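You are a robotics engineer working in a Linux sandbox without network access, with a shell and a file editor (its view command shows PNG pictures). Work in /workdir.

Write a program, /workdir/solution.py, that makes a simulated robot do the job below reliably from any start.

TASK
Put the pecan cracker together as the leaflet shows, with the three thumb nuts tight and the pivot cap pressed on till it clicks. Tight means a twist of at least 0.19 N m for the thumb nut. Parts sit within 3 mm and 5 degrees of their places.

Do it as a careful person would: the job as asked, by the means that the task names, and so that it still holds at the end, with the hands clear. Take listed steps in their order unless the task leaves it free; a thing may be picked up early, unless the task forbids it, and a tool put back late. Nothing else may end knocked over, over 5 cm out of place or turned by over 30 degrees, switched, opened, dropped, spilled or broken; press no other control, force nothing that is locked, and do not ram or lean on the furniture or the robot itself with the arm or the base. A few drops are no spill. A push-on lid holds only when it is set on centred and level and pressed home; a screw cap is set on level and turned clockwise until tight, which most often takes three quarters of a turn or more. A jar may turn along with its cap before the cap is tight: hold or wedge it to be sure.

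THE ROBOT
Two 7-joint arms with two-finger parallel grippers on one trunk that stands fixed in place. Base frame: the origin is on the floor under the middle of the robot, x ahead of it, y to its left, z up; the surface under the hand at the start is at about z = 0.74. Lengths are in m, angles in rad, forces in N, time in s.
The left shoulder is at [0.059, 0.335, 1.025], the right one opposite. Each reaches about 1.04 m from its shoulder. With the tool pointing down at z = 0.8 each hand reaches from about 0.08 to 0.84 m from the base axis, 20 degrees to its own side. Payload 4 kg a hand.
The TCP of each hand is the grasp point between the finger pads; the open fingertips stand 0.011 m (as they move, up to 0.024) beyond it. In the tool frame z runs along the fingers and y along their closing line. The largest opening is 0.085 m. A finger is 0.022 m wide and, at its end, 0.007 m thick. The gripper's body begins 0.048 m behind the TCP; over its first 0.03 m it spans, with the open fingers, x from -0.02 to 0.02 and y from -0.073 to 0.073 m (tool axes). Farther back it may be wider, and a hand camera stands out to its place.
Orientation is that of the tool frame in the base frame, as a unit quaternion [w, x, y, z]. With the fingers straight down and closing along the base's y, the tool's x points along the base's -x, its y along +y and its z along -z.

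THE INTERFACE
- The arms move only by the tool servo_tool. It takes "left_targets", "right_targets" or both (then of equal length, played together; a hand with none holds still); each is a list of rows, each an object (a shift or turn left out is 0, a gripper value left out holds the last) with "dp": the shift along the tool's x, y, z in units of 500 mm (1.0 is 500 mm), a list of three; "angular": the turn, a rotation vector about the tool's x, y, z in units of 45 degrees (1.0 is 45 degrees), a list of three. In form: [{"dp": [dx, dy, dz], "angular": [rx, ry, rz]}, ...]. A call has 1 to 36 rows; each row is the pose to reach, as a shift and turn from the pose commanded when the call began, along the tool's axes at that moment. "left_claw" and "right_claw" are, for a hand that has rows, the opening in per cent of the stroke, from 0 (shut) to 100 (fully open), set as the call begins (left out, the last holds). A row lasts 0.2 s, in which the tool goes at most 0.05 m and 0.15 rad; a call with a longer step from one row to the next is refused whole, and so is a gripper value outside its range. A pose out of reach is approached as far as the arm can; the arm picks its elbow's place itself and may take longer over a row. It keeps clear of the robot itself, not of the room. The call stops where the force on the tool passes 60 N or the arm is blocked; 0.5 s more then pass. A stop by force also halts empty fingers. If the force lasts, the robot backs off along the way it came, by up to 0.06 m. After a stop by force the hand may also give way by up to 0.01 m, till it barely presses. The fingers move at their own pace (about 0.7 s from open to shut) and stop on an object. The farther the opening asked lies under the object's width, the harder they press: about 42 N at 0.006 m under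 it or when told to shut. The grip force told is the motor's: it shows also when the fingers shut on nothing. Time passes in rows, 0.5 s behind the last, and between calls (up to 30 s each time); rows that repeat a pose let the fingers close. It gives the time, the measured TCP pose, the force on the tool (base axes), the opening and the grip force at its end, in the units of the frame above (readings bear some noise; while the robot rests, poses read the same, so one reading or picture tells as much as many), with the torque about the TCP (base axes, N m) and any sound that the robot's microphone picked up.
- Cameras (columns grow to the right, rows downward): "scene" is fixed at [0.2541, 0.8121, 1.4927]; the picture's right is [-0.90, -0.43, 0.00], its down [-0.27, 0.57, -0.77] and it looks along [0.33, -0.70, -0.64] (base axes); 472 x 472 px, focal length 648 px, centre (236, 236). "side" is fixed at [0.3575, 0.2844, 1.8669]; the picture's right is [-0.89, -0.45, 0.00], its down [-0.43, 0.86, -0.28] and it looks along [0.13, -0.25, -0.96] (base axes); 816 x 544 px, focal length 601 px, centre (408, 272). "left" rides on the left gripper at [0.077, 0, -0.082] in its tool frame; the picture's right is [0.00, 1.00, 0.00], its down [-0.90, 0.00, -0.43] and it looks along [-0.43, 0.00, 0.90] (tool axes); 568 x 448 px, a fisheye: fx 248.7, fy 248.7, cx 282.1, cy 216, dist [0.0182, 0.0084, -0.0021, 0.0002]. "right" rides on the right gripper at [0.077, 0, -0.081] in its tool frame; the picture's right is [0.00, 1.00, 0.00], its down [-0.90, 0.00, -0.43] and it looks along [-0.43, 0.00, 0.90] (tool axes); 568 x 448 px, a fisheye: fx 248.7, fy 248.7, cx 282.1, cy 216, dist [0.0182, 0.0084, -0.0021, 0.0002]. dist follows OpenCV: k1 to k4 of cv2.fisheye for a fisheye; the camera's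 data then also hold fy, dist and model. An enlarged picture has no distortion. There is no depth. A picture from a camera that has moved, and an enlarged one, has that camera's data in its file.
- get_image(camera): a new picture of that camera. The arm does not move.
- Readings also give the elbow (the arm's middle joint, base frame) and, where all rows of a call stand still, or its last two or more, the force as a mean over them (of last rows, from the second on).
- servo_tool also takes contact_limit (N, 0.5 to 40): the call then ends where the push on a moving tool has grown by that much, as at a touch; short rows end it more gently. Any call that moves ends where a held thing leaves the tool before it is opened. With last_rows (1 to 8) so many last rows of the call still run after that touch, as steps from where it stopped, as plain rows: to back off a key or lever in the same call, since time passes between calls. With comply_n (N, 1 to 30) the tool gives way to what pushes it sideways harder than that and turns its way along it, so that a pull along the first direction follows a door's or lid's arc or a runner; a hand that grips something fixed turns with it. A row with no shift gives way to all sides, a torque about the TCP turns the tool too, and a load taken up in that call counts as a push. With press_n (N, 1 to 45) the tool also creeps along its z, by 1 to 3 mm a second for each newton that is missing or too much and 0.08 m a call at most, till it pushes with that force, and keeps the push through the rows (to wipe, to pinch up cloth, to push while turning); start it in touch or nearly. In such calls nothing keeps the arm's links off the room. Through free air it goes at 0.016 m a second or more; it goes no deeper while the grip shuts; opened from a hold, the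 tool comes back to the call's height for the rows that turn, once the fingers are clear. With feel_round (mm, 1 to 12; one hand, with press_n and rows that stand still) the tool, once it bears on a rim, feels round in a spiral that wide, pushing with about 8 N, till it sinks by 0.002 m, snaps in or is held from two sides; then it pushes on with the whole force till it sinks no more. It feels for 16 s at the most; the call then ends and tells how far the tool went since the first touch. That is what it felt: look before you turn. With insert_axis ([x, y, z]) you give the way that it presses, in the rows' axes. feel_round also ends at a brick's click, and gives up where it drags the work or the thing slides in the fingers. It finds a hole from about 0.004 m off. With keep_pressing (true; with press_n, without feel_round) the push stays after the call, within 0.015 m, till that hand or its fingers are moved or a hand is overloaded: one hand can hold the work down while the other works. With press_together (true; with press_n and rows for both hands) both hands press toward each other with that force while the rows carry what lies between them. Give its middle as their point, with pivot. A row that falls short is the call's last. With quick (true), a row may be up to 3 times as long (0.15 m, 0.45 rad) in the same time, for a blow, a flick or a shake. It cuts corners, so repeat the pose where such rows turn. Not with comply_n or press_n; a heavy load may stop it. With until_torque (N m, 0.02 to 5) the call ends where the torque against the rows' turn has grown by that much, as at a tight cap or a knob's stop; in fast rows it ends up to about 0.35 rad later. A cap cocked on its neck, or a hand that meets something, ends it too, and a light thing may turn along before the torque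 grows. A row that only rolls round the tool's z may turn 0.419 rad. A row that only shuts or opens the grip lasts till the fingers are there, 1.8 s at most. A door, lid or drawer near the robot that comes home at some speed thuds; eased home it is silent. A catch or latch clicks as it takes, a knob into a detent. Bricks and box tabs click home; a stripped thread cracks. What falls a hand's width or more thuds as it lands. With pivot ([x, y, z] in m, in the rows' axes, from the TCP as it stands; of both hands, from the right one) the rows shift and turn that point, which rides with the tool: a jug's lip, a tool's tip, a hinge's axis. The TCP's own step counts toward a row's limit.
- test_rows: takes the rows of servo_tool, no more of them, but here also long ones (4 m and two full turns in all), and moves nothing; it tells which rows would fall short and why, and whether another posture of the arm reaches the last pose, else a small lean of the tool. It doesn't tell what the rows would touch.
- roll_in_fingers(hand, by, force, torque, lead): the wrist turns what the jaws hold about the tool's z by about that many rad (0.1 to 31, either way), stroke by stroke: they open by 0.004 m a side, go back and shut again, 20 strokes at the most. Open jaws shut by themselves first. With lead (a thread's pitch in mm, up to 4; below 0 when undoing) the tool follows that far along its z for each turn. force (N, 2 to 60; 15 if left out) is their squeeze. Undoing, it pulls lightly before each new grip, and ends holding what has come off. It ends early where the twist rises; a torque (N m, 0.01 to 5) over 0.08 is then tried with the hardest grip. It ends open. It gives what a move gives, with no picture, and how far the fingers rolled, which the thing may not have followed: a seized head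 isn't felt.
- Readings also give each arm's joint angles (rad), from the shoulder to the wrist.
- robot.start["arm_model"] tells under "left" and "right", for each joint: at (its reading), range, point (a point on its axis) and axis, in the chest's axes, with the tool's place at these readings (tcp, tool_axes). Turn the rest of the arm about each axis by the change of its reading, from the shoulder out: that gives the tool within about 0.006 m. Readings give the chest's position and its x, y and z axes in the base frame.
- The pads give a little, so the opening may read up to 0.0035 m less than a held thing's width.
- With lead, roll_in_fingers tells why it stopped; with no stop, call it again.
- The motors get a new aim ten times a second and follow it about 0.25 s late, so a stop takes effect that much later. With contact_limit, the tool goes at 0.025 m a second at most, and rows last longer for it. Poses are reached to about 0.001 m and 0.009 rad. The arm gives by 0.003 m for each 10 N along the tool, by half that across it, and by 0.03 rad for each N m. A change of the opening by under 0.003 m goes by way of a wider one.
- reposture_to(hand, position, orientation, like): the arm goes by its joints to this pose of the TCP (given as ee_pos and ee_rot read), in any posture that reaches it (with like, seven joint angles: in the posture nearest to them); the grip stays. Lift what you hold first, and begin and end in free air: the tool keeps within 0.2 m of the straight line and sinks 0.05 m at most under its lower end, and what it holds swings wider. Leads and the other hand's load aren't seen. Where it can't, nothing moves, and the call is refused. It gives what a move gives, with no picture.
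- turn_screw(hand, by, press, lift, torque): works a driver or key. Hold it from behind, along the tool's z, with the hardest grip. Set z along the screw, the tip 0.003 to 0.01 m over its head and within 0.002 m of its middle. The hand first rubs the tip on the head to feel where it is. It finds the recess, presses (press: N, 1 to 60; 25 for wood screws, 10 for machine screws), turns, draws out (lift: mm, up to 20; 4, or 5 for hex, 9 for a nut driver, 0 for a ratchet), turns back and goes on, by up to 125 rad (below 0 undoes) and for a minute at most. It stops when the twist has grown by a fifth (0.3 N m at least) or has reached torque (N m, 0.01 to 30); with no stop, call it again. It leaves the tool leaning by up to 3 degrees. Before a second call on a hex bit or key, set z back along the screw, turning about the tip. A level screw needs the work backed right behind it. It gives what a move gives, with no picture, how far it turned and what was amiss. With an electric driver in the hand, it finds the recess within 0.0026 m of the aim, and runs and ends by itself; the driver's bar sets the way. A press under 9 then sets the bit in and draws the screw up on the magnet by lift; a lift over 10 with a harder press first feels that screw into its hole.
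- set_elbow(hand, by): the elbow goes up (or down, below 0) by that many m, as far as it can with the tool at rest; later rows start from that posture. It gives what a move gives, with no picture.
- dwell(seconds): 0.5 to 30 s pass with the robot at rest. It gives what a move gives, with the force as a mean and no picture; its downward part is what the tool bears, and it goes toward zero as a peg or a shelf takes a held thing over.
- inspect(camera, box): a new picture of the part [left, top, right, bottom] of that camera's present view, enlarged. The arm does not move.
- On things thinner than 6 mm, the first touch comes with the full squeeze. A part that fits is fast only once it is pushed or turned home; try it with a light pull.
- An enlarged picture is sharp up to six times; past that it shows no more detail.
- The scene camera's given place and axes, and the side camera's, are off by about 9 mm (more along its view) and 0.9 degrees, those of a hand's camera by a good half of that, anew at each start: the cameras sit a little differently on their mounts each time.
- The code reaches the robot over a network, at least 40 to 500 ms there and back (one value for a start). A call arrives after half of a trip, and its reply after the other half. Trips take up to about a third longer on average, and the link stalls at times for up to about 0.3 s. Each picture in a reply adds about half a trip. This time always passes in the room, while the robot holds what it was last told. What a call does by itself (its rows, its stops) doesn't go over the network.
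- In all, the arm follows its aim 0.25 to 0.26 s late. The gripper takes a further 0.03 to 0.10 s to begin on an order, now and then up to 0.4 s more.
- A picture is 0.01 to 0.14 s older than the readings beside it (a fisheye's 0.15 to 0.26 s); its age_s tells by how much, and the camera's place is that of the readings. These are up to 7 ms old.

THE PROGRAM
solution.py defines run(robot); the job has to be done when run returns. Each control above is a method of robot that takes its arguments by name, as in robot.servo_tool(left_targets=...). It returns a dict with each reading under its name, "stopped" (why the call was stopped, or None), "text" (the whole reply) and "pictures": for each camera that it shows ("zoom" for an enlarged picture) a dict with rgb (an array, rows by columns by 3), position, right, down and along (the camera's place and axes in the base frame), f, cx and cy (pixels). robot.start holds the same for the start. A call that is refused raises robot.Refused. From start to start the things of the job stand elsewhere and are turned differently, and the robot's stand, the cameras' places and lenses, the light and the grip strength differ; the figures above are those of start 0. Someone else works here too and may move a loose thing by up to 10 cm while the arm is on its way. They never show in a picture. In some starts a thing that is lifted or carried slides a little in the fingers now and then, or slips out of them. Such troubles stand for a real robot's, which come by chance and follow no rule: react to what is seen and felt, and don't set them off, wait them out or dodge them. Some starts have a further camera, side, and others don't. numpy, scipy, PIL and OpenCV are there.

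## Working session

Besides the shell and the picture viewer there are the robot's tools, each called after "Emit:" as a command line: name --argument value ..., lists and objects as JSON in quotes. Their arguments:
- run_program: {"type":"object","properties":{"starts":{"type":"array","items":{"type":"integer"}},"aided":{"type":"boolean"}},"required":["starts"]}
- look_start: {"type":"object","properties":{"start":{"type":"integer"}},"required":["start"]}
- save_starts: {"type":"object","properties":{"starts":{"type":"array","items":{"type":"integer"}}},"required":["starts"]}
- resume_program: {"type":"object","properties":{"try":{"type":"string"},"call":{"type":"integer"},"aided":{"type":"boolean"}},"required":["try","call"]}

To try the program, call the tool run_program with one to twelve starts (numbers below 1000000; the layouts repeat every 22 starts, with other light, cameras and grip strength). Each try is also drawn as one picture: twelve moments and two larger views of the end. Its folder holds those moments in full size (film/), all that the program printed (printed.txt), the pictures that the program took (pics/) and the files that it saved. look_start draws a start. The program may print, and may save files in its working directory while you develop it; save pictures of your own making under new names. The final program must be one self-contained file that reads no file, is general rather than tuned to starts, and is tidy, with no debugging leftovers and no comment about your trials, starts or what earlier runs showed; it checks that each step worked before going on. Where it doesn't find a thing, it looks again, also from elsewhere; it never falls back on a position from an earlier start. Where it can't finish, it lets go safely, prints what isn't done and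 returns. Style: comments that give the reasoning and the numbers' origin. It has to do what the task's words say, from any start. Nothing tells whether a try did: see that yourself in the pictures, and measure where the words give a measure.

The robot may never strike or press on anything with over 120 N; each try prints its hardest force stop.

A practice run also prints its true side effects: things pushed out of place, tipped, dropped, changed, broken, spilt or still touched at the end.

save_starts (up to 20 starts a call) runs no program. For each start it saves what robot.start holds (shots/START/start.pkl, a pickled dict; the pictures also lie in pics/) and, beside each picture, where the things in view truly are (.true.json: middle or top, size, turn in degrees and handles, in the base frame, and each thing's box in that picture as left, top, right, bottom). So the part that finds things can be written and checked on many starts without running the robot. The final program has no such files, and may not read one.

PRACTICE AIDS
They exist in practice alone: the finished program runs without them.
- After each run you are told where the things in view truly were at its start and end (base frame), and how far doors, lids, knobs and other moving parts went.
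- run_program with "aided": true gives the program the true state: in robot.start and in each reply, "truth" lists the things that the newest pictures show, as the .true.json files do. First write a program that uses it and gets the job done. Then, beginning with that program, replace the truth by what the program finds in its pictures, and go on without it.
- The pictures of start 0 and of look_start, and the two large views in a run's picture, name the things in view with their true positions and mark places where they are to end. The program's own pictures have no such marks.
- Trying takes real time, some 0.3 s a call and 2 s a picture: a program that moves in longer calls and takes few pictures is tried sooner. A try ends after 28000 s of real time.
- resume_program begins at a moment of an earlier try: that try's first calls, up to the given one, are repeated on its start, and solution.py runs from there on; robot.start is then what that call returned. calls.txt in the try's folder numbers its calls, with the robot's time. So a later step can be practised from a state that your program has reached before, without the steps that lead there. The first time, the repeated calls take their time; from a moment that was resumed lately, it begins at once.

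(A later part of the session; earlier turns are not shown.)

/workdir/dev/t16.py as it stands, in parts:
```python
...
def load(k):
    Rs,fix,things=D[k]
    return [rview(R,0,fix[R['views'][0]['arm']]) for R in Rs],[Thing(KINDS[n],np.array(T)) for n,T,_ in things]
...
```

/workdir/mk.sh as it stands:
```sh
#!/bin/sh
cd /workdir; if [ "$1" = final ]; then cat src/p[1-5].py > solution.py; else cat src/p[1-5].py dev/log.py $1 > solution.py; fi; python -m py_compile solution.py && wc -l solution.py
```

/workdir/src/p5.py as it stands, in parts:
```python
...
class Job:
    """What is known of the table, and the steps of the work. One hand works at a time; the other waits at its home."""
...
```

Emit:
run_program --starts '[411,412,413,414,415,416,417,418,419,420,421]'

```text
start 411: the program ran to its end; ended at 1103 s after 342 calls; force stops 0; side effects: none; picture: runs/032_start411/film.png
truly, at the start (base frame, m): cracker bed middle [0.518, 0.205, 0.769], turned 164.0 degrees; anvil block middle [0.652, 0.456, 0.753], turned -39.0 degrees; ram middle [0.663, 0.36, 0.76], turned -166.0 degrees; keeper plate middle [0.742, 0.54, 0.745], turned -51.0 degrees; cracker lever middle [0.441, 0.008, 0.76], turned -155.0 degrees; connecting bar middle [0.432, -0.125, 0.745], turned -171.0 degrees; shell guard middle [0.78, 0.265, 0.76], turned -14.0 degrees; thumb nut middle [0.716, -0.088, 0.751], turned -164.0 degrees; thumb nut middle [0.511, -0.398, 0.747], turned 14.0 degrees; thumb nut middle [0.801, -0.187, 0.747], turned -64.0 degrees; pivot cap middle [0.587, -0.219, 0.748], turned 16.0 degrees; parts tray middle [0.673, -0.073, 0.745], turned -57.0 degrees
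truly, at the end (base frame, m): cracker bed middle [0.518, 0.205, 0.769], turned 164.0 degrees; anvil block middle [0.618, 0.164, 0.767], turned 164.0 degrees; ram middle [0.522, 0.191, 0.774], turned 164.0 degrees; keeper plate middle [0.525, 0.191, 0.78], turned -16.0 degrees; cracker lever middle [0.37, 0.253, 0.774], turned 164.0 degrees; connecting bar middle [0.463, 0.208, 0.779], turned 164.0 degrees; shell guard middle [0.572, 0.177, 0.774], turned -16.0 degrees; thumb nut middle [0.623, 0.162, 0.787], turned -167.0 degrees; thumb nut middle [0.532, 0.217, 0.792], turned -167.0 degrees; thumb nut middle [0.516, 0.164, 0.792], turned -7.0 degrees; pivot cap middle [0.442, 0.245, 0.783], turned -164.0 degrees
The cracker is assembled.

start 412: the program ran to its end; ended at 1347 s after 451 calls; force stops 0; side effects: none; picture: runs/032_start412/film.png
truly, at the start (base frame, m): cracker bed middle [0.726, -0.105, 0.769], turned -96.0 degrees; anvil block middle [0.6, 0.052, 0.753], turned 82.0 degrees; ram middle [0.68, 0.314, 0.76], turned -176.0 degrees; keeper plate middle [0.946, 0.147, 0.745], turned 69.0 degrees; cracker lever middle [0.525, -0.11, 0.76], turned 175.0 degrees; connecting bar middle [0.52, -0.217, 0.745], turned -9.0 degrees; shell guard middle [0.727, 0.111, 0.76], turned -53.0 degrees; thumb nut middle [0.758, -0.327, 0.747], turned -31.0 degrees; thumb nut middle [0.691, -0.309, 0.747], turned 28.0 degrees; thumb nut middle [0.821, -0.331, 0.747], turned 178.0 degrees; pivot cap middle [0.555, -0.326, 0.752], turned 43.0 degrees; parts tray middle [0.571, -0.385, 0.745], turned -79.0 degrees
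truly, at the end (base frame, m): cracker bed middle [0.726, -0.105, 0.769], turned -96.0 degrees; anvil block middle [0.75, 0.0, 0.767], turned -96.0 degrees; ram middle [0.739, -0.098, 0.774], turned -96.0 degrees; keeper plate middle [0.74, -0.096, 0.78], turned 84.0 degrees; cracker lever middle [0.706, -0.259, 0.774], turned -95.0 degrees; connecting bar middle [0.733, -0.159, 0.779], turned -96.0 degrees; shell guard middle [0.745, -0.047, 0.774], turned -96.0 degrees; thumb nut middle [0.767, -0.099, 0.792], turned 33.0 degrees; thumb nut middle [0.751, 0.006, 0.787], turned 150.0 degrees; thumb nut middle [0.712, -0.093, 0.792], turned 178.0 degrees; pivot cap middle [0.699, -0.187, 0.783], turned 163.0 degrees; parts tray middle [0.571, -0.385, 0.745], turned -79.0 degrees
The cracker is assembled.

start 413: the program ran to its end; ended at 1359 s after 446 calls; force stops 0; side effects: none; picture: runs/032_start413/film.png
truly, at the start (base frame, m): cracker bed middle [0.406, 0.123, 0.769], turned 66.0 degrees; anvil block middle [0.578, -0.016, 0.753], turned 25.0 degrees; ram middle [0.678, -0.146, 0.76], turned 49.0 degrees; keeper plate middle [0.681, 0.077, 0.745], turned 178.0 degrees; cracker lever middle [0.776, -0.127, 0.76], turned 83.0 degrees; connecting bar middle [0.533, -0.213, 0.745], turned -33.0 degrees; shell guard middle [0.698, 0.205, 0.76], turned -60.0 degrees; thumb nut middle [0.44, -0.337, 0.747], turned 135.0 degrees; thumb nut middle [0.666, -0.362, 0.747], turned 53.0 degrees; thumb nut middle [0.446, -0.43, 0.747], turned 72.0 degrees; pivot cap middle [0.638, -0.457, 0.748], turned 145.0 degrees; parts tray middle [0.55, -0.39, 0.745], turned -90.0 degrees
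truly, at the end (base frame, m): cracker bed middle [0.406, 0.123, 0.769], turned 66.0 degrees; anvil block middle [0.352, 0.031, 0.767], turned 66.0 degrees; ram middle [0.392, 0.122, 0.774], turned 66.0 degrees; keeper plate middle [0.391, 0.119, 0.78], turned -114.0 degrees; cracker lever middle [0.474, 0.264, 0.774], turned 66.0 degrees; connecting bar middle [0.417, 0.178, 0.779], turned 66.0 degrees; shell guard middle [0.371, 0.074, 0.774], turned -114.0 degrees; thumb nut middle [0.349, 0.025, 0.787], turned -82.0 degrees; thumb nut middle [0.417, 0.107, 0.792], turned -121.0 degrees; thumb nut middle [0.366, 0.13, 0.792], turned 128.0 degrees; pivot cap middle [0.457, 0.193, 0.783], turned 34.0 degrees; parts tray middle [0.55, -0.39, 0.745], turned -90.0 degrees
Trouble: the keeper slipped out of the fingers.
Trouble: the nut slipped out of the fingers.
Trouble: the cap slipped out of the fingers.
The cracker is assembled.

start 414: the program ran to its end; ended at 1273 s after 414 calls; force stops 0; side effects: none; picture: runs/032_start414/film.png
truly, at the start (base frame, m): cracker bed middle [0.51, -0.008, 0.769], turned -8.0 degrees; anvil block middle [0.558, 0.276, 0.753], turned -134.0 degrees; ram middle [0.67, 0.203, 0.76], turned -176.0 degrees; keeper plate middle [0.774, -0.01, 0.745], turned 172.0 degrees; cracker lever middle [0.754, -0.258, 0.76], turned -88.0 degrees; connecting bar middle [0.67, -0.233, 0.745], turned 44.0 degrees; shell guard middle [0.419, 0.132, 0.76], turned -36.0 degrees; thumb nut middle [0.781, -0.111, 0.747], turned -14.0 degrees; thumb nut middle [0.363, -0.217, 0.747], turned 64.0 degrees; thumb nut middle [0.64, -0.326, 0.747], turned -171.0 degrees; pivot cap middle [0.706, -0.065, 0.748],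 turned 35.0 degrees; parts tray middle [0.55, -0.29, 0.745], turned -90.0 degrees
truly, at the end (base frame, m): cracker bed middle [0.51, -0.008, 0.769], turned -8.0 degrees; anvil block middle [0.406, 0.019, 0.767], turned -8.0 degrees; ram middle [0.504, 0.005, 0.774], turned -8.0 degrees; keeper plate middle [0.502, 0.006, 0.78], turned 172.0 degrees; cracker lever middle [0.663, -0.036, 0.774], turned -8.0 degrees; connecting bar middle [0.565, -0.003, 0.779], turned -8.0 degrees; shell guard middle [0.452, 0.012, 0.774], turned -8.0 degrees; thumb nut middle [0.506, 0.033, 0.792], turned 74.0 degrees; thumb nut middle [0.4, 0.02, 0.787], turned -88.0 degrees; thumb nut middle [0.498, -0.023, 0.792], turned 72.0 degrees; pivot cap middle [0.591, -0.038, 0.783], turned 167.0 degrees; parts tray middle [0.55, -0.29, 0.745], turned -90.0 degrees
The cracker is assembled.

start 415: the program ran to its end; ended at 1519 s after 420 calls; force stops 0; side effects: none; picture: runs/032_start415/film.png
truly, at the start (base frame, m): cracker bed middle [0.65, -0.096, 0.769], turned -178.0 degrees; anvil block middle [0.459, 0.088, 0.753], turned -104.0 degrees; ram middle [0.742, 0.031, 0.76], turned 26.0 degrees; keeper plate middle [0.637, 0.116, 0.745], turned 90.0 degrees; cracker lever middle [0.785, -0.413, 0.76], turned -15.0 degrees; connecting bar middle [0.59, -0.474, 0.745], turned -9.0 degrees; shell guard middle [0.621, 0.236, 0.76], turned 35.0 degrees; thumb nut middle [0.594, -0.309, 0.747], turned 36.0 degrees; thumb nut middle [0.669, -0.199, 0.747], turned 139.0 degrees; thumb nut middle [0.756, -0.317, 0.747], turned -45.0 degrees; pivot cap middle [0.472, -0.259, 0.752], turned 148.0 degrees; parts tray middle [0.426, -0.303, 0.745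], turned -103.0 degrees
truly, at the end (base frame, m): cracker bed middle [0.65, -0.096, 0.769], turned -178.0 degrees; anvil block middle [0.757, -0.104, 0.767], turned -178.0 degrees; ram middle [0.658, -0.108, 0.774], turned -178.0 degrees; keeper plate middle [0.641, 0.108, 0.754], turned 76.0 degrees; cracker lever middle [0.785, -0.413, 0.76], turned -15.0 degrees; connecting bar middle [0.59, -0.474, 0.745], turned -9.0 degrees; shell guard middle [0.621, 0.236, 0.76], turned 35.0 degrees; thumb nut middle [0.594, -0.309, 0.747], turned 36.0 degrees; thumb nut middle [0.763, -0.105, 0.787], turned -109.0 degrees; thumb nut middle [0.756, -0.317, 0.747], turned -45.0 degrees; pivot cap middle [0.476, -0.246, 0.752], turned 148.0 degrees; parts tray middle [0.429, -0.29, 0.745], turned -103.0 degrees
Trouble: the fingers didn't close on the anvil.
Trouble: the nut slipped out of the fingers.
Trouble: the keeper slipped out of the fingers.
Trouble: neither hand can get at the keeper.
Trouble: the keeper isn't where it was.
Trouble: the keeper isn't where it was.
Trouble: the keeper isn't where it was.
Trouble: neither hand can get at the keeper.
Trouble: the fingers didn't close on the keeper.
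Trouble: the keeper isn't where it was.
Not done: keeper, nut, nut, lever, cap, bar, guard.

start 416: the program ran to its end; ended at 1299 s after 384 calls; force stops 0; side effects: none; picture: runs/032_start416/film.png
truly, at the start (base frame, m): cracker bed middle [0.642, 0.1, 0.769], turned 166.0 degrees; anvil block middle [0.756, 0.232, 0.753], turned -95.0 degrees; ram middle [0.86, 0.279, 0.76], turned 139.0 degrees; keeper plate middle [0.642, 0.278, 0.745], turned 109.0 degrees; cracker lever middle [0.442, -0.107, 0.76], turned 143.0 degrees; connecting bar middle [0.652, -0.197, 0.745], turned 51.0 degrees; shell guard middle [0.492, 0.272, 0.76], turned -73.0 degrees; thumb nut middle [0.669, -0.283, 0.747], turned 105.0 degrees; thumb nut middle [0.758, -0.289, 0.747], turned -153.0 degrees; thumb nut middle [0.728, -0.354, 0.747], turned 8.0 degrees; pivot cap middle [0.587, -0.415, 0.748], turned 128.0 degrees; parts tray middle [0.55, -0.29, 0.745], turned -90.0 degrees
truly, at the end (base frame, m): cracker bed middle [0.642, 0.1, 0.769], turned 166.0 degrees; anvil block middle [0.742, 0.062, 0.767], turned 166.0 degrees; ram middle [0.646, 0.086, 0.774], turned 166.0 degrees; keeper plate middle [0.649, 0.085, 0.78], turned 166.0 degrees; cracker lever middle [0.492, 0.144, 0.774], turned 165.0 degrees; connecting bar middle [0.586, 0.101, 0.779], turned 166.0 degrees; shell guard middle [0.697, 0.073, 0.774], turned -14.0 degrees; thumb nut middle [0.642, 0.059, 0.792], turned -53.0 degrees; thumb nut middle [0.749, 0.061, 0.787], turned -90.0 degrees; thumb nut middle [0.656, 0.113, 0.792], turned 90.0 degrees; pivot cap middle [0.565, 0.138, 0.783], turned -48.0 degrees; parts tray middle [0.55, -0.29, 0.745], turned -90.0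 degrees
Trouble: the anvil isn't where it was.
The cracker is assembled.

start 417: the program ran to its end; ended at 1261 s after 451 calls; force stops 0; side effects: none; picture: runs/032_start417/film.png
truly, at the start (base frame, m): cracker bed middle [0.45, 0.038, 0.769], turned 79.0 degrees; anvil block middle [0.711, 0.074, 0.753], turned -89.0 degrees; ram middle [0.697, 0.241, 0.76], turned -37.0 degrees; keeper plate middle [0.784, 0.229, 0.745], turned -27.0 degrees; cracker lever middle [0.728, -0.129, 0.76], turned -164.0 degrees; connecting bar middle [0.621, 0.061, 0.745], turned -174.0 degrees; shell guard middle [0.578, 0.286, 0.76], turned -120.0 degrees; thumb nut middle [0.745, -0.4, 0.747], turned 119.0 degrees; thumb nut middle [0.412, -0.254, 0.747], turned -97.0 degrees; thumb nut middle [0.697, -0.007, 0.747], turned -21.0 degrees; pivot cap middle [0.744, -0.291, 0.748], turned 109.0 degrees; parts tray middle [0.55, -0.29, 0.745], turned -90.0 degrees
truly, at the end (base frame, m): cracker bed middle [0.45, 0.038, 0.769], turned 79.0 degrees; anvil block middle [0.417, -0.065, 0.767], turned 79.0 degrees; ram middle [0.437, 0.034, 0.774], turned 79.0 degrees; keeper plate middle [0.437, 0.031, 0.78], turned -101.0 degrees; cracker lever middle [0.485, 0.19, 0.774], turned 79.0 degrees; connecting bar middle [0.449, 0.094, 0.779], turned 79.0 degrees; shell guard middle [0.427, -0.018, 0.774], turned -101.0 degrees; thumb nut middle [0.463, 0.025, 0.792], turned -105.0 degrees; thumb nut middle [0.416, -0.071, 0.787], turned 38.0 degrees; thumb nut middle [0.408, 0.036, 0.792], turned 134.0 degrees; pivot cap middle [0.483, 0.117, 0.782], turned -96.0 degrees; parts tray middle [0.55, -0.29, 0.745], turned -90.0 degrees
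Trouble: the fingers didn't close on the anvil.
Trouble: the keeper slipped out of the fingers.
The cracker is assembled.

start 418: the program ran to its end; ended at 1233 s after 390 calls; force stops 0; side effects: none; picture: runs/032_start418/film.png
truly, at the start (base frame, m): cracker bed middle [0.65, 0.063, 0.769], turned -35.0 degrees; anvil block middle [0.714, 0.293, 0.753], turned -170.0 degrees; ram middle [0.78, 0.267, 0.76], turned -97.0 degrees; keeper plate middle [0.628, 0.243, 0.745], turned -116.0 degrees; cracker lever middle [0.806, -0.291, 0.76], turned -176.0 degrees; connecting bar middle [0.503, -0.113, 0.745], turned -34.0 degrees; shell guard middle [0.674, 0.396, 0.76], turned -59.0 degrees; thumb nut middle [0.672, -0.108, 0.747], turned 39.0 degrees; thumb nut middle [0.401, -0.224, 0.747], turned 168.0 degrees; thumb nut middle [0.463, -0.214, 0.747], turned 15.0 degrees; pivot cap middle [0.597, -0.136, 0.748], turned 15.0 degrees; parts tray middle [0.55, -0.29, 0.745], turned -90.0 degrees
truly, at the end (base frame, m): cracker bed middle [0.65, 0.063, 0.769], turned -35.0 degrees; anvil block middle [0.57, 0.135, 0.767], turned -35.0 degrees; ram middle [0.65, 0.078, 0.774], turned -35.0 degrees; keeper plate middle [0.649, 0.078, 0.78], turned 145.0 degrees; cracker lever middle [0.775, -0.03, 0.774], turned -34.0 degrees; connecting bar middle [0.7, 0.042, 0.779], turned -36.0 degrees; shell guard middle [0.608, 0.107, 0.774], turned -35.0 degrees; thumb nut middle [0.565, 0.138, 0.787], turned 62.0 degrees; thumb nut middle [0.633, 0.056, 0.792], turned 172.0 degrees; thumb nut middle [0.665, 0.101, 0.792], turned 136.0 degrees; pivot cap middle [0.709, 0.0, 0.783], turned 160.0 degrees; parts tray middle [0.55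, -0.29, 0.745], turned -90.0 degrees
Trouble: the lever isn't where it was.
The cracker is assembled.

start 419: the program ran to its end; ended at 1542 s after 475 calls; force stops 0; side effects: none; picture: runs/032_start419/film.png
truly, at the start (base frame, m): cracker bed middle [0.699, 0.019, 0.769], turned -85.0 degrees; anvil block middle [0.574, 0.277, 0.753], turned -167.0 degrees; ram middle [0.893, 0.379, 0.76], turned 128.0 degrees; keeper plate middle [0.637, 0.37, 0.745], turned 144.0 degrees; cracker lever middle [0.753, -0.239, 0.76], turned -83.0 degrees; connecting bar middle [0.476, -0.115, 0.745], turned -118.0 degrees; shell guard middle [0.786, 0.304, 0.76], turned 94.0 degrees; thumb nut middle [0.592, -0.091, 0.747], turned -50.0 degrees; thumb nut middle [0.45, -0.295, 0.747], turned 175.0 degrees; thumb nut middle [0.74, -0.387, 0.747], turned 137.0 degrees; pivot cap middle [0.66, -0.319, 0.748], turned 56.0 degrees; parts tray middle [0.55, -0.29, 0.745], turned -90.0 degrees
truly, at the end (base frame, m): cracker bed middle [0.699, 0.019, 0.769], turned -85.0 degrees; anvil block middle [0.702, 0.127, 0.767], turned -85.0 degrees; ram middle [0.71, 0.027, 0.774], turned -86.0 degrees; keeper plate middle [0.709, 0.03, 0.78], turned 95.0 degrees; cracker lever middle [0.705, -0.136, 0.774], turned -86.0 degrees; connecting bar middle [0.714, -0.035, 0.779], turned -85.0 degrees; shell guard middle [0.706, 0.079, 0.774], turned -85.0 degrees; thumb nut middle [0.701, 0.133, 0.787], turned 159.0 degrees; thumb nut middle [0.682, 0.028, 0.792], turned -53.0 degrees; thumb nut middle [0.738, 0.032, 0.792], turned -109.0 degrees; pivot cap middle [0.687, -0.066, 0.783], turned -132.0 degrees; parts tray middle [0.55, -0.29, 0.745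], turned -90.0 degrees
Trouble: the nut isn't where it was.
Trouble: the nut isn't where it was.
Trouble: the guard slipped out of the fingers.
Trouble: the guard slipped out of the fingers.
The cracker is assembled.

start 420: the program ran to its end; ended at 1252 s after 373 calls; force stops 0; side effects: none; picture: runs/032_start420/film.png
truly, at the start (base frame, m): cracker bed middle [0.639, -0.072, 0.769], turned 176.0 degrees; anvil block middle [0.819, 0.385, 0.753], turned -150.0 degrees; ram middle [0.674, 0.089, 0.76], turned -107.0 degrees; keeper plate middle [0.71, 0.207, 0.745], turned 34.0 degrees; cracker lever middle [0.762, -0.338, 0.76], turned -154.0 degrees; connecting bar middle [0.48, -0.429, 0.745], turned 18.0 degrees; shell guard middle [0.723, 0.338, 0.76], turned 96.0 degrees; thumb nut middle [0.555, 0.043, 0.747], turned -120.0 degrees; thumb nut middle [0.343, -0.174, 0.747], turned 22.0 degrees; thumb nut middle [0.428, -0.043, 0.747], turned -87.0 degrees; pivot cap middle [0.715, -0.188, 0.748], turned -46.0 degrees; parts tray middle [0.55, -0.29, 0.745], turned -90.0 degrees
truly, at the end (base frame, m): cracker bed middle [0.639, -0.072, 0.769], turned 176.0 degrees; anvil block middle [0.745, -0.091, 0.767], turned 176.0 degrees; ram middle [0.646, -0.084, 0.774], turned 176.0 degrees; keeper plate middle [0.648, -0.084, 0.78], turned -4.0 degrees; cracker lever middle [0.485, -0.054, 0.774], turned 175.0 degrees; connecting bar middle [0.585, -0.079, 0.779], turned 176.0 degrees; shell guard middle [0.698, -0.088, 0.774], turned 176.0 degrees; thumb nut middle [0.751, -0.092, 0.787], turned 161.0 degrees; thumb nut middle [0.65, -0.056, 0.792], turned 57.0 degrees; thumb nut middle [0.646, -0.112, 0.792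], turned 125.0 degrees; pivot cap middle [0.557, -0.048, 0.783], turned 110.0 degrees; parts tray middle [0.55, -0.29, 0.745], turned -90.0 degrees
Trouble: the nut slipped out of the fingers.
The cracker is assembled.

start 421: the program ran to its end; ended at 237 s after 105 calls; force stops 0; side effects: none; picture: runs/032_start421/film.png
truly, at the start (base frame, m): cracker bed middle [0.648, 0.07, 0.769], turned -87.0 degrees; anvil block middle [0.458, 0.072, 0.753], turned 89.0 degrees; ram middle [0.555, 0.358, 0.76], turned 103.0 degrees; keeper plate middle [0.719, 0.332, 0.745], turned -137.0 degrees; cracker lever middle [0.765, -0.015, 0.76], turned -89.0 degrees; connecting bar middle [0.498, -0.08, 0.745], turned 93.0 degrees; shell guard middle [0.506, 0.174, 0.76], turned 142.0 degrees; thumb nut middle [0.677, -0.163, 0.747], turned -45.0 degrees; thumb nut middle [0.745, -0.348, 0.747], turned 72.0 degrees; thumb nut middle [0.859, -0.216, 0.747], turned -10.0 degrees; pivot cap middle [0.407, -0.042, 0.748], turned -64.0 degrees; parts tray middle [0.55, -0.29, 0.745], turned -90.0 degrees
truly, at the end (base frame, m): cracker bed middle [0.648, 0.07, 0.769], turned -87.0 degrees; anvil block middle [0.458, 0.072, 0.753], turned 89.0 degrees; ram middle [0.555, 0.358, 0.76], turned 103.0 degrees; keeper plate middle [0.719, 0.332, 0.745], turned -137.0 degrees; cracker lever middle [0.765, -0.015, 0.76], turned -89.0 degrees; connecting bar middle [0.498, -0.08, 0.745], turned 93.0 degrees; shell guard middle [0.506, 0.174, 0.76], turned 142.0 degrees; thumb nut middle [0.677, -0.163, 0.747], turned -45.0 degrees; thumb nut middle [0.745, -0.348, 0.747], turned 72.0 degrees; thumb nut middle [0.859, -0.216, 0.747], turned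 -10.0 degrees; pivot cap middle [0.407, -0.042, 0.748], turned -64.0 degrees; parts tray middle [0.55, -0.29, 0.745], turned -90.0 degrees
Trouble: the left arm was stopped on its way: out of reach.
Trouble: the left arm was stopped on its way: out of reach.
Trouble: the left arm was stopped on its way: out of reach.
Trouble: the left arm was stopped on its way: out of reach.
Trouble: the left arm was stopped on its way: out of reach.
Trouble: the left arm was stopped on its way: out of reach.
Trouble: the left arm was stopped on its way: out of reach.
Trouble: the left arm was stopped on its way: out of reach.
Not done: anvil, nut, ram, keeper, nut, nut, lever, cap, bar, guard.
```

View /workdir/runs/032_start421/film.png

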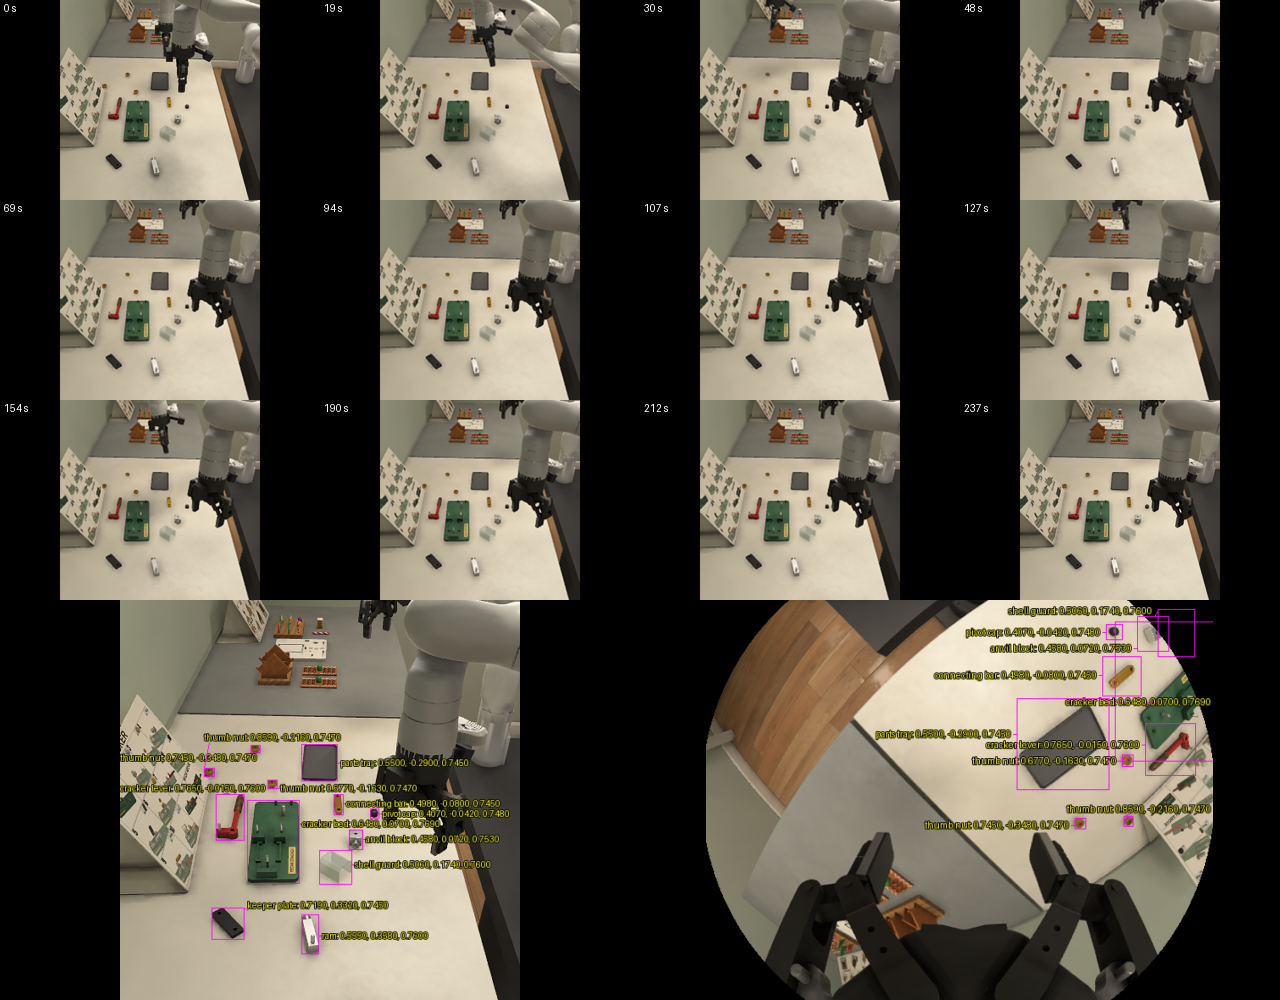

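```bash
cd /workdir && ls runs/032_start421 runs/032_start421/pics | head -60; head -c 7000 runs/032_start421/calls.txt; ls dev
```

```text
runs/032_start421:
calls.txt
film
film.png
pics
printed.txt
solution.py

runs/032_start421/pics:
000_left.json
000_left.png
000_right.json
000_right.png
000_scene.json
000_scene.png
000_side.json
000_side.png
004_zoom.json
004_zoom.png
006_zoom.json
006_zoom.png
019_zoom.json
019_zoom.png
021_zoom.json
021_zoom.png
034_zoom.json
034_zoom.png
036_zoom.json
036_zoom.png
039_zoom.json
039_zoom.png
041_zoom.json
041_zoom.png
045_zoom.json
045_zoom.png
048_zoom.json
048_zoom.png
059_zoom.json
059_zoom.png
061_zoom.json
061_zoom.png
073_zoom.json
073_zoom.png
076_zoom.json
076_zoom.png
087_zoom.json
087_zoom.png
089_zoom.json
089_zoom.png
092_zoom.json
092_zoom.png
094_zoom.json
094_zoom.png
098_zoom.json
098_zoom.png
100_zoom.json
100_zoom.png
110_zoom.json
110_zoom.png
112_zoom.json
1 2.9 s servo_tool
2 6.2 s servo_tool
3 6.4 s inspect
4 9.4 s servo_tool
5 9.6 s inspect
6 13.0 s servo_tool
7 16.5 s servo_tool
8 17.8 s servo_tool
9 18.6 s servo_tool
10 20.1 s servo_tool
11 24.3 s reposture_to
12 26.4 s servo_tool
13 30.1 s servo_tool
14 30.2 s inspect
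15 33.2 s servo_tool
16 33.4 s inspect
17 36.9 s servo_tool
18 40.0 s servo_tool
19 41.3 s servo_tool
20 42.2 s servo_tool
21 43.7 s servo_tool
22 47.8 s reposture_to
23 49.9 s servo_tool
24 53.4 s servo_tool
25 53.6 s inspect
26 56.6 s servo_tool
27 56.8 s inspect
28 60.6 s servo_tool
29 60.8 s inspect
30 63.6 s servo_tool
31 63.8 s inspect
32 68.5 s servo_tool
33 72.2 s servo_tool
34 72.4 s inspect
35 75.4 s servo_tool
36 75.6 s inspect
37 86.1 s servo_tool
38 87.4 s servo_tool
39 88.4 s servo_tool
40 90.1 s servo_tool
41 94.0 s reposture_to
42 96.1 s servo_tool
43 99.6 s servo_tool
44 99.8 s inspect
45 102.8 s servo_tool
46 103.0 s inspect
47 106.4 s servo_tool
48 109.7 s servo_tool
49 111.0 s servo_tool
50 111.9 s servo_tool
51 113.4 s servo_tool
52 117.5 s reposture_to
53 119.6 s servo_tool
54 123.3 s servo_tool
55 123.5 s inspect
56 126.5 s servo_tool
57 126.7 s inspect
58 130.1 s servo_tool
59 133.2 s servo_tool
60 134.5 s servo_tool
61 135.4 s servo_tool
62 136.9 s servo_tool
63 141.0 s reposture_to
64 143.1 s servo_tool
65 146.6 s servo_tool
66 146.8 s inspect
67 149.8 s servo_tool
68 150.0 s inspect
69 153.8 s servo_tool
70 154.0 s inspect
71 156.9 s servo_tool
72 157.0 s inspect
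73 161.8 s servo_tool
74 165.4 s servo_tool
75 165.6 s inspect
76 168.7 s servo_tool
77 168.8 s inspect
78 180.1 s servo_tool
79 181.4 s servo_tool
80 182.3 s servo_tool
81 184.0 s servo_tool
82 187.9 s reposture_to
83 190.0 s servo_tool
84 193.5 s servo_tool
85 193.7 s inspect
86 196.7 s servo_tool
87 196.9 s inspect
88 200.3 s servo_tool
89 203.7 s servo_tool
90 205.0 s servo_tool
91 205.9 s servo_tool
92 207.4 s servo_tool
93 211.5 s reposture_to
94 213.6 s servo_tool
95 217.3 s servo_tool
96 217.5 s inspect
97 220.5 s servo_tool
98 220.7 s inspect
99 224.1 s servo_tool
100 227.2 s servo_tool
101 228.5 s servo_tool
102 229.4 s servo_tool
103 230.9 s servo_tool
104 235.0 s reposture_to
105 237.1 s servo_tool
barm.py
base0.py
capm.py
capm2.py
capv.py
carry.py
chk.py
em.py
exp1.py
geo.py
held.py
held2.py
held3.py
lay.py
lg.sh
log.py
mont.py
off.py
pk.py
reach.py
rect.py
refine.py
resume.py
run_a.py
run_s.py
showv.py
slide.py
sub.py
sum.py
sv.py
t1.py
t10.py
t11.py
t12.py
t13.py
t14.py
t15.py
t16.py
t17.py
t18.py
t19.py
t2.py
t20.py
t21.py
t22.py
t3.py
t4.py
t5.py
t6.py
t7.py
t8.py
t9.py
```

```bash
cd /workdir && cat dev/log.py dev/lg.sh dev/sub.py dev/resume.py; for i in 000_left 004_zoom 006_zoom 019_zoom 021_zoom 034_zoom 036_zoom 039_zoom 041_zoom 045_zoom 048_zoom; do python -c "
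import json,sys
d=json.load(open('runs/032_start421/pics/$i.json')); print('$i', d.get('position'), d.get('along'))"; done
```

```text
# ================= development wrapper (not part of the final program)
import pickle as _pk, time as _time, traceback as _tb, sys as _sys
_L=open('log.txt','w',buffering=1); _R={'views':[],'fits':[]}; _t0=_time.time(); _S={'truth':[]}
np.set_printoptions(precision=2,suppress=True,linewidth=250)
def _log(*a): print('%4.0f'%(_time.time()-_t0),*a,file=_L)
_KN={'bed':('bed',(0,0),0),'block':('anvil',(-6,0),0),'ram':('ram',(32,0),0),'plate':('keeper',(0,0),90),'lever':('lever',(-71.5,-13),0),'bar':('bar',(0,0),0),'guard':('guard',(0,0),0),'nut':('nut',(0,0),0),'cap':('cap',(0,0),0),'tray':('tray',(0,0),0)}
def _name(shape): return next((k.name for k in KINDS.values() if k.shape is shape),'?')
def _truth(name,T,tr):
    c=[]
    for t in tr or []:
        k=t['name'].split()[-1]
        if k in _KN and _KN[k][0]==name:
            _,o,y=_KN[k]; c.append((flat(*t['centre'][:2],t['foot_top_z'][0],t['yaw']*DEG)@flat(o[0]*MM,o[1]*MM,0,y*DEG),t.get('tilt')))
    if not c: return ''
    X,tilt=min(c,key=lambda c:norm(c[0][:3,3]-T[:3,3])); d=difference(levelled(T),X); p=KINDS[name].period
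    return 'err %s yaw %.0f truetilt %s'%(d[:3]*1e3,wrap(d[5]*2*np.pi/p)*p/2/np.pi/DEG if p else 0,tilt)
_read=Arm.read
def _r(s,reply):
    _read(s,reply)
    if 'truth' in reply: _S['truth']=reply['truth']
Arm.read=_r
_play=Arm.play
def _p(s,poses,opening=None,**o):
    goal=poses[-1]; r=_play(s,poses,opening,**o); d=difference(s.pose,goal); x=s.reply
    if 'quiet' in _S and not r and not x.get('heard'): _S['quiet'].append(round(s.torque[2]*100)); return r
    _log('  play',s.name[0],len(poses),'t=%.0f'%x['t'],'goal',np.round(goal[:3,3]*1e3,1),'off',d[:3]*1e3,'%.1f'%(norm(d[3:])/DEG),'open %.1f G%.0f'%(s.opening*1e3,x[s.name+'_grip_force']),'F',s.force,'M',np.array(x[s.name+'_ft_torque']),'q567 %.1f %.1f %.1f'%tuple(s.joints[4:]),' '.join('%s=%s'%(k[:5],v) for k,v in o.items()),'STOP '+r.replace('stopped in ','').replace('the ','')[:60] if r else '',{k:v for k,v in x.items() if 'sound' in k or 'heard' in k} or '')
    if r and not('torque grew' in r or 'changed by as much' in r) or 'sound' in x['text']: _log('     TEXT',' | '.join(l for l in x['text'].split('\n') if not l.startswith(('left_','right_','chest','t:','truth')))[:500])
    return r
Arm.play=_p
_vi=View.__init__
def _v(s,picture,arm):
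    _vi(s,picture,arm); s.n=len(_R['views'])
    _R['views'].append(dict({k:v for k,v in picture.items() if k!='rgb'},png=cv2.imencode('.png',picture['rgb'])[1].tobytes() if _KEEP else None,arm=arm.name,tool=arm.pose,mount=arm.mount,fix=arm.fix,opening=arm.opening))
    _log('  view',s.n,arm.name[0],'f %.0f'%s.f)
View.__init__=_v
_look=Arm.look
class _Spy:
    def __init__(s,r): s.r=r
    def __getattr__(s,k):
        v=getattr(s.r,k)
        if k not in('inspect','servo_tool'): return v
        def f(**a):
            _S['calls']=_S.get('calls',0)+1; x=v(**a)
            if k=='inspect': _S['truth']=x.get('truth')
            return x
        return f
_fit=fit
def fit(shape,T,views,doubt,reaches,things=(),axes=np.eye(3),calibrate=False):
    r=_fit(shape,T,views,doubt,reaches,things,axes,calibrate); f=_sys._getframe(1); who=[]
    while f: who.append(f.f_code.co_name); f=f.f_back
    if 'find' not in who:
        n=_name(shape); d=difference(r[0],T); tag=next(w for w in who if w not in('rate','settle','<genexpr>','tried'))
        _R['fits'].append(dict(tag=tag,name=n,T0=T,T=r[0],q=r[1],seen=r[2],views=[v.n for v in views],fix=views[0].arm.fix,things=[(_name(s),X) for s,X in things],truth=_S['truth'],doubt=doubt,reaches=reaches,axes=axes))
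        if not(tag=='see_held' and who[1]=='<genexpr>'): _log('  fit#%d'%(len(_R['fits'])-1),tag,n,'v',[v.n for v in views],'q %.2f seen %.2f'%r[1:],'moved',d[:3]*1e3,d[3:]/DEG,'lean %.1f'%(norm(lean_and_yaw(r[0])[0])/DEG),_truth(n,r[0],_S['truth']))
    return r
_find=find
def find(kind,views,*a,**k):
    r=_find(kind,views,*a,**k); _log(' find',kind.name,r and ('%.2f'%r[0],apply(r[1],kind.shape.middle)*1e3,'%.0f'%(lean_and_yaw(r[1])[1]/DEG)),r and _truth(kind.name,r[1],_S.get('start')) or ''); return r
_plan=Job.plan
def _pl(s,part,place):
    p,d=_plan(s,part,place); _log('PLAN',part.name,p.arm.name,'grip',(GRIPS[part.name]+PINCHES.get(part.name,[])).index(p.grip),'tilt %.0f cost %.1f'%(np.arccos(min(1,-(p.take@p.tool)[2,2]))/DEG,p.cost),'direct' if d else 'staged'); return p,d
Job.plan=_pl
def _wrap(n):
    f=getattr(Job,n)
    def g(s,*a,**k):
        _log(n.upper(),*[getattr(x,'name','') for x in a],'call',_S.get('calls'))
        _R.setdefault('states',{})[_S.get('calls')]=dict(things=[(t.name,t.pose.tolist(),t.step and [x is t.step for x in STEPS].index(True)) for t in s.things],arms=[(r.fix.tolist(),r.mount.tolist(),r.aim.tolist(),r.doubt.tolist(),r.calibrated) for r in s.arms],busy=s.busy and s.busy.name,held=s.held and (s.things.index(s.held.part),s.held.hold.tolist(),s.held.width))
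        try: return f(s,*a,**k)
        except Trouble as e:
            if not getattr(e,'told',0): _log('TROUBLE',e); e.told=1
            raise
    setattr(Job,n,g)
for _n in ('mount','insert','tighten','check','set_down','seek','calibrate','survey','clear_hand','press_cap','shove','see_fallen_in','drag_bed'):
    if hasattr(Job,_n): _wrap(_n)
_wr=Job.wring
def _w(s,poses,axis):
    _S['quiet']=[]; r=_wr(s,poses,axis); _log('WRING %.2f'%r,_S.pop('quiet')); return r
Job.wring=_w
_st=Arm.straighten
def _s(s):
    q=np.array(s.joints); p=s.pose[:3,3]; _st(s); _log('STRAIGHTEN',s.name,q,p,np.array(s.joints),s.reply['stopped'])
Arm.straighten=_s
_KEEP=True
_run=run
def run(robot):
    _S['start']=robot.start.get('truth')
    try: _run(_Spy(robot)); _log('END')
    except Exception: _log(_tb.format_exc()); print(_tb.format_exc()[-400:])
    finally: _pk.dump(_R,open('rec.pkl','wb')); _L.close()
#!/bin/sh
# condensed log
sed -e 's/np.float64//g' -e 's/array//g' -e 's/  */ /g' -e 's/\[ /[/g' -e 's/ \]/]/g' -e 's/ truetilt 0//' $1/log.txt | grep -v ' view '
def sub(p,old,new):
    p='/workdir/src/'+p+'.py'; s=open(p).read(); assert s.count(old)==1,(old,s.count(old)); open(p,'w').write(s.replace(old,new))
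# python dev/resume.py 019_start222 CALL body.py : solution.py that rebuilds the Job as it was at that call and runs body(job, robot)
import sys,pickle,os
st=pickle.load(open('/workdir/runs/%s/rec.pkl'%sys.argv[1],'rb'))['states'][int(sys.argv[2])]
open('/workdir/out/res.py','w').write('''
_ST=%r
def _run(robot):
    start=dict(robot.start); start.setdefault('arm_model',{n:{'point':[[0.059,s*0.335,0],[0,0,0]]} for n,s in(('left',1),('right',-1))})
    start['pictures']={n:robot.get_image(camera=n)['pictures'][n] for n in('left','right')}
    class P:
        def __getattr__(s,k): return start if k=='start' else getattr(robot,k)
    job=Job(P())
    for a,(fix,mount,aim,doubt,cal) in zip(job.arms,_ST['arms']): a.fix,a.mounts,a.aim,a.doubt,a.calibrated=np.array(fix),[np.array(mount)],np.array(aim),np.array(doubt),cal
    for n,T,k in _ST['things']:
        t=Thing(KINDS[n],np.array(T)); t.step=None if k is None else STEPS[k]; job.things.append(t)
    job.bed=job.things[0]; job.busy=next((a for a in job.arms if a.name==_ST['busy']),None)
    if _ST['held']: k,h,w=_ST['held']; job.held=Held(job.things[k],np.array(h),w,UP)
    body(job,robot)
'''%st+open(sys.argv[3]).read())
os.system('/workdir/mk.sh out/res.py')
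000_left [0.3919, 0.275, 1.166] [0.4315, 0.0002, -0.9021]
004_zoom [0.6046, -0.329, 1.1377] [0.6076, 0.0024, -0.7942]
006_zoom [0.4621, -0.3289, 1.1685] [0.2414, -0.0033, -0.9704]
019_zoom [0.6011, -0.2887, 1.1403] [0.6141, -0.0005, -0.7893]
021_zoom [0.4624, -0.2876, 1.1707] [0.2358, 0.0012, -0.9718]
034_zoom [0.6009, -0.3699, 1.1412] [0.6107, -0.0004, -0.7919]
036_zoom [0.4604, -0.3704, 1.1718] [0.2388, 0.0009, -0.971]
039_zoom [0.4635, -0.0214, 1.1675] [0.2391, 0.0012, -0.9711]
041_zoom [0.5677, -0.02, 1.1405] [0.611, 0.0026, -0.7916]
045_zoom [0.5989, 0.2884, 1.1432] [0.6079, 0.0018, -0.794]
048_zoom [0.4619, 0.2893, 1.1742] [0.2375, 0.0042, -0.9714]
```

Emit:
save_starts --starts '[421]'

```text
shots/421: start.pkl, pics/000_scene.true.json, pics/000_right.true.json, pics/000_left.true.json, pics/000_side.true.json
```

```bash
cd /workdir && python -c "
import pickle,numpy as np,glob
s=pickle.load(open('shots/421/start.pkl','rb'))
print(s['text'][:1500])
print(s['arm_model']['left'])
"
cat > out/b421.py <<'E'

_travel=Job.travel
def _t(s,arm,goal,opening=None):
    if _S.get('calls',0)>30: raise SystemError
    return _travel(s,arm,goal,opening)
Job.travel=_t
E
./mk.sh out/b421.py
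```

```text
t: 0.0
left_ee_pos: [0.4685, 0.2755, 1.085]
left_ee_rot: [0.0, 0.0, 1.0, 0.0]
left_force: [0.3, -0.8, -0.5]
left_ft_torque: [-0.05, 0.01, 0.01]
left_opening: 0.0851
left_grip_force: 0.0
left_joint angles: [2.395, -0.77, 1.393, 1.484, 0.771, 1.758, 2.251]
left_elbow: [0.2766, 0.5191, 1.3328]
right_ee_pos: [0.5208, -0.1546, 1.001]
right_ee_rot: [0.0, 0.0, 1.0, 0.0]
right_force: [-0.8, 0.1, -0.2]
right_ft_torque: [-0.02, -0.02, 0.0]
right_opening: 0.0854
right_grip_force: 0.0
right_joint angles: [-0.005, 0.55, -0.62, 1.37, 0.318, 1.321, 2.52]
right_elbow: [0.2728, -0.3389, 1.386]
chest position: [0.0001, 0.0001, 1.0247]
chest axes: [[1.0, 0.0, 0.0], [0.0, 1.0, 0.0], [0.0, 0.0, 1.0]]
{'at': [2.39389, -0.76899, 1.39225, 1.48301, 0.77056, 1.75737, 2.25078], 'range': [[-3.05433, 3.05433], [-2.19911, 2.19911], [-3.05433, 3.05433], [0.03491, 2.53073], [-3.05433, 3.05433], [-2.04204, 2.04204], [-3.05433, 3.05433]], 'point': [[0.06, 0.33, -0.1284], [0.0637, 0.3261, 0.0], [0.1753, 0.4209, 0.1512], [0.2784, 0.5181, 0.3067], [0.4032, 0.3567, 0.3499], [0.4686, 0.2757, 0.3696], [0.4685, 0.2755, 0.2021]], 'axis': [[0.0, 0.0, -1.0], [0.68, -0.7332, 0.0], [0.5099, 0.4729, 0.7186], [0.6393, 0.3508, -0.6843], [0.6182, -0.7637, 0.186], [0.7773, 0.6292, 0.0001], [0.0004, -0.0003, -1.0]], 'slides': [False, False, False, False, False, False, False], 'tcp': [0.4685, 0.2755, 0.0601], 'tool_axes': [[-1.0, -0.0005, -0.0004], [-0.0005, 1.0, -0.0003], [0.0004, -0.0003, -1.0]]}
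1621 solution.py
```

Emit:
run_program --starts '[421]' --aided true

```text
start 421: the program ran to its end; ended at 73 s after 34 calls; force stops 0; side effects: none; picture: runs/034_start421/film.png
truly, at the start (base frame, m): cracker bed middle [0.648, 0.07, 0.769], turned -87.0 degrees; anvil block middle [0.458, 0.072, 0.753], turned 89.0 degrees; ram middle [0.555, 0.358, 0.76], turned 103.0 degrees; keeper plate middle [0.719, 0.332, 0.745], turned -137.0 degrees; cracker lever middle [0.765, -0.015, 0.76], turned -89.0 degrees; connecting bar middle [0.498, -0.08, 0.745], turned 93.0 degrees; shell guard middle [0.506, 0.174, 0.76], turned 142.0 degrees; thumb nut middle [0.677, -0.163, 0.747], turned -45.0 degrees; thumb nut middle [0.745, -0.348, 0.747], turned 72.0 degrees; thumb nut middle [0.859, -0.216, 0.747], turned -10.0 degrees; pivot cap middle [0.407, -0.042, 0.748], turned -64.0 degrees; parts tray middle [0.55, -0.29, 0.745], turned -90.0 degrees
truly, at the end (base frame, m): cracker bed middle [0.648, 0.07, 0.769], turned -87.0 degrees; anvil block middle [0.458, 0.072, 0.753], turned 89.0 degrees; ram middle [0.555, 0.358, 0.76], turned 103.0 degrees; keeper plate middle [0.719, 0.332, 0.745], turned -137.0 degrees; cracker lever middle [0.765, -0.015, 0.76], turned -89.0 degrees; connecting bar middle [0.498, -0.08, 0.745], turned 93.0 degrees; shell guard middle [0.506, 0.174, 0.76], turned 142.0 degrees; thumb nut middle [0.677, -0.163, 0.747], turned -45.0 degrees; thumb nut middle [0.745, -0.348, 0.747], turned 72.0 degrees; thumb nut middle [0.859, -0.216, 0.747], turned -10.0 degrees; pivot cap middle [0.407, -0.042, 0.748], turned -64.0 degrees; parts tray middle [0.55, -0.29, 0.745], turned -90.0 degrees; leaflet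 middle [0.927, 0.047, 0.873], turned -86.0 degrees
Trouble: the left arm was stopped on its way: out of reach.
Trouble: the left arm was stopped on its way: out of reach.
aside)
  File "solution.py", line 1015, in overviews
    self.travel(arm, arm.drawn_in(frame((x, y + aside, 1.08), (0, -pitch * DEG, 0)) @ DOWN), STROKE)
    ~~~~~~~~~~~^^^^^^^^^^^^^^^^^^^^^^^^^^^^^^^^^^^^^^^^^^^^^^^^^^^^^^^^^^^^^^^^^^^^^^^^^^^^^^^^^^^^^
  File "solution.py", line 1619, in _t
    if _S.get('calls',0)>30: raise SystemError
                             ^^^^^^^^^^^^^^^^^
SystemError
```

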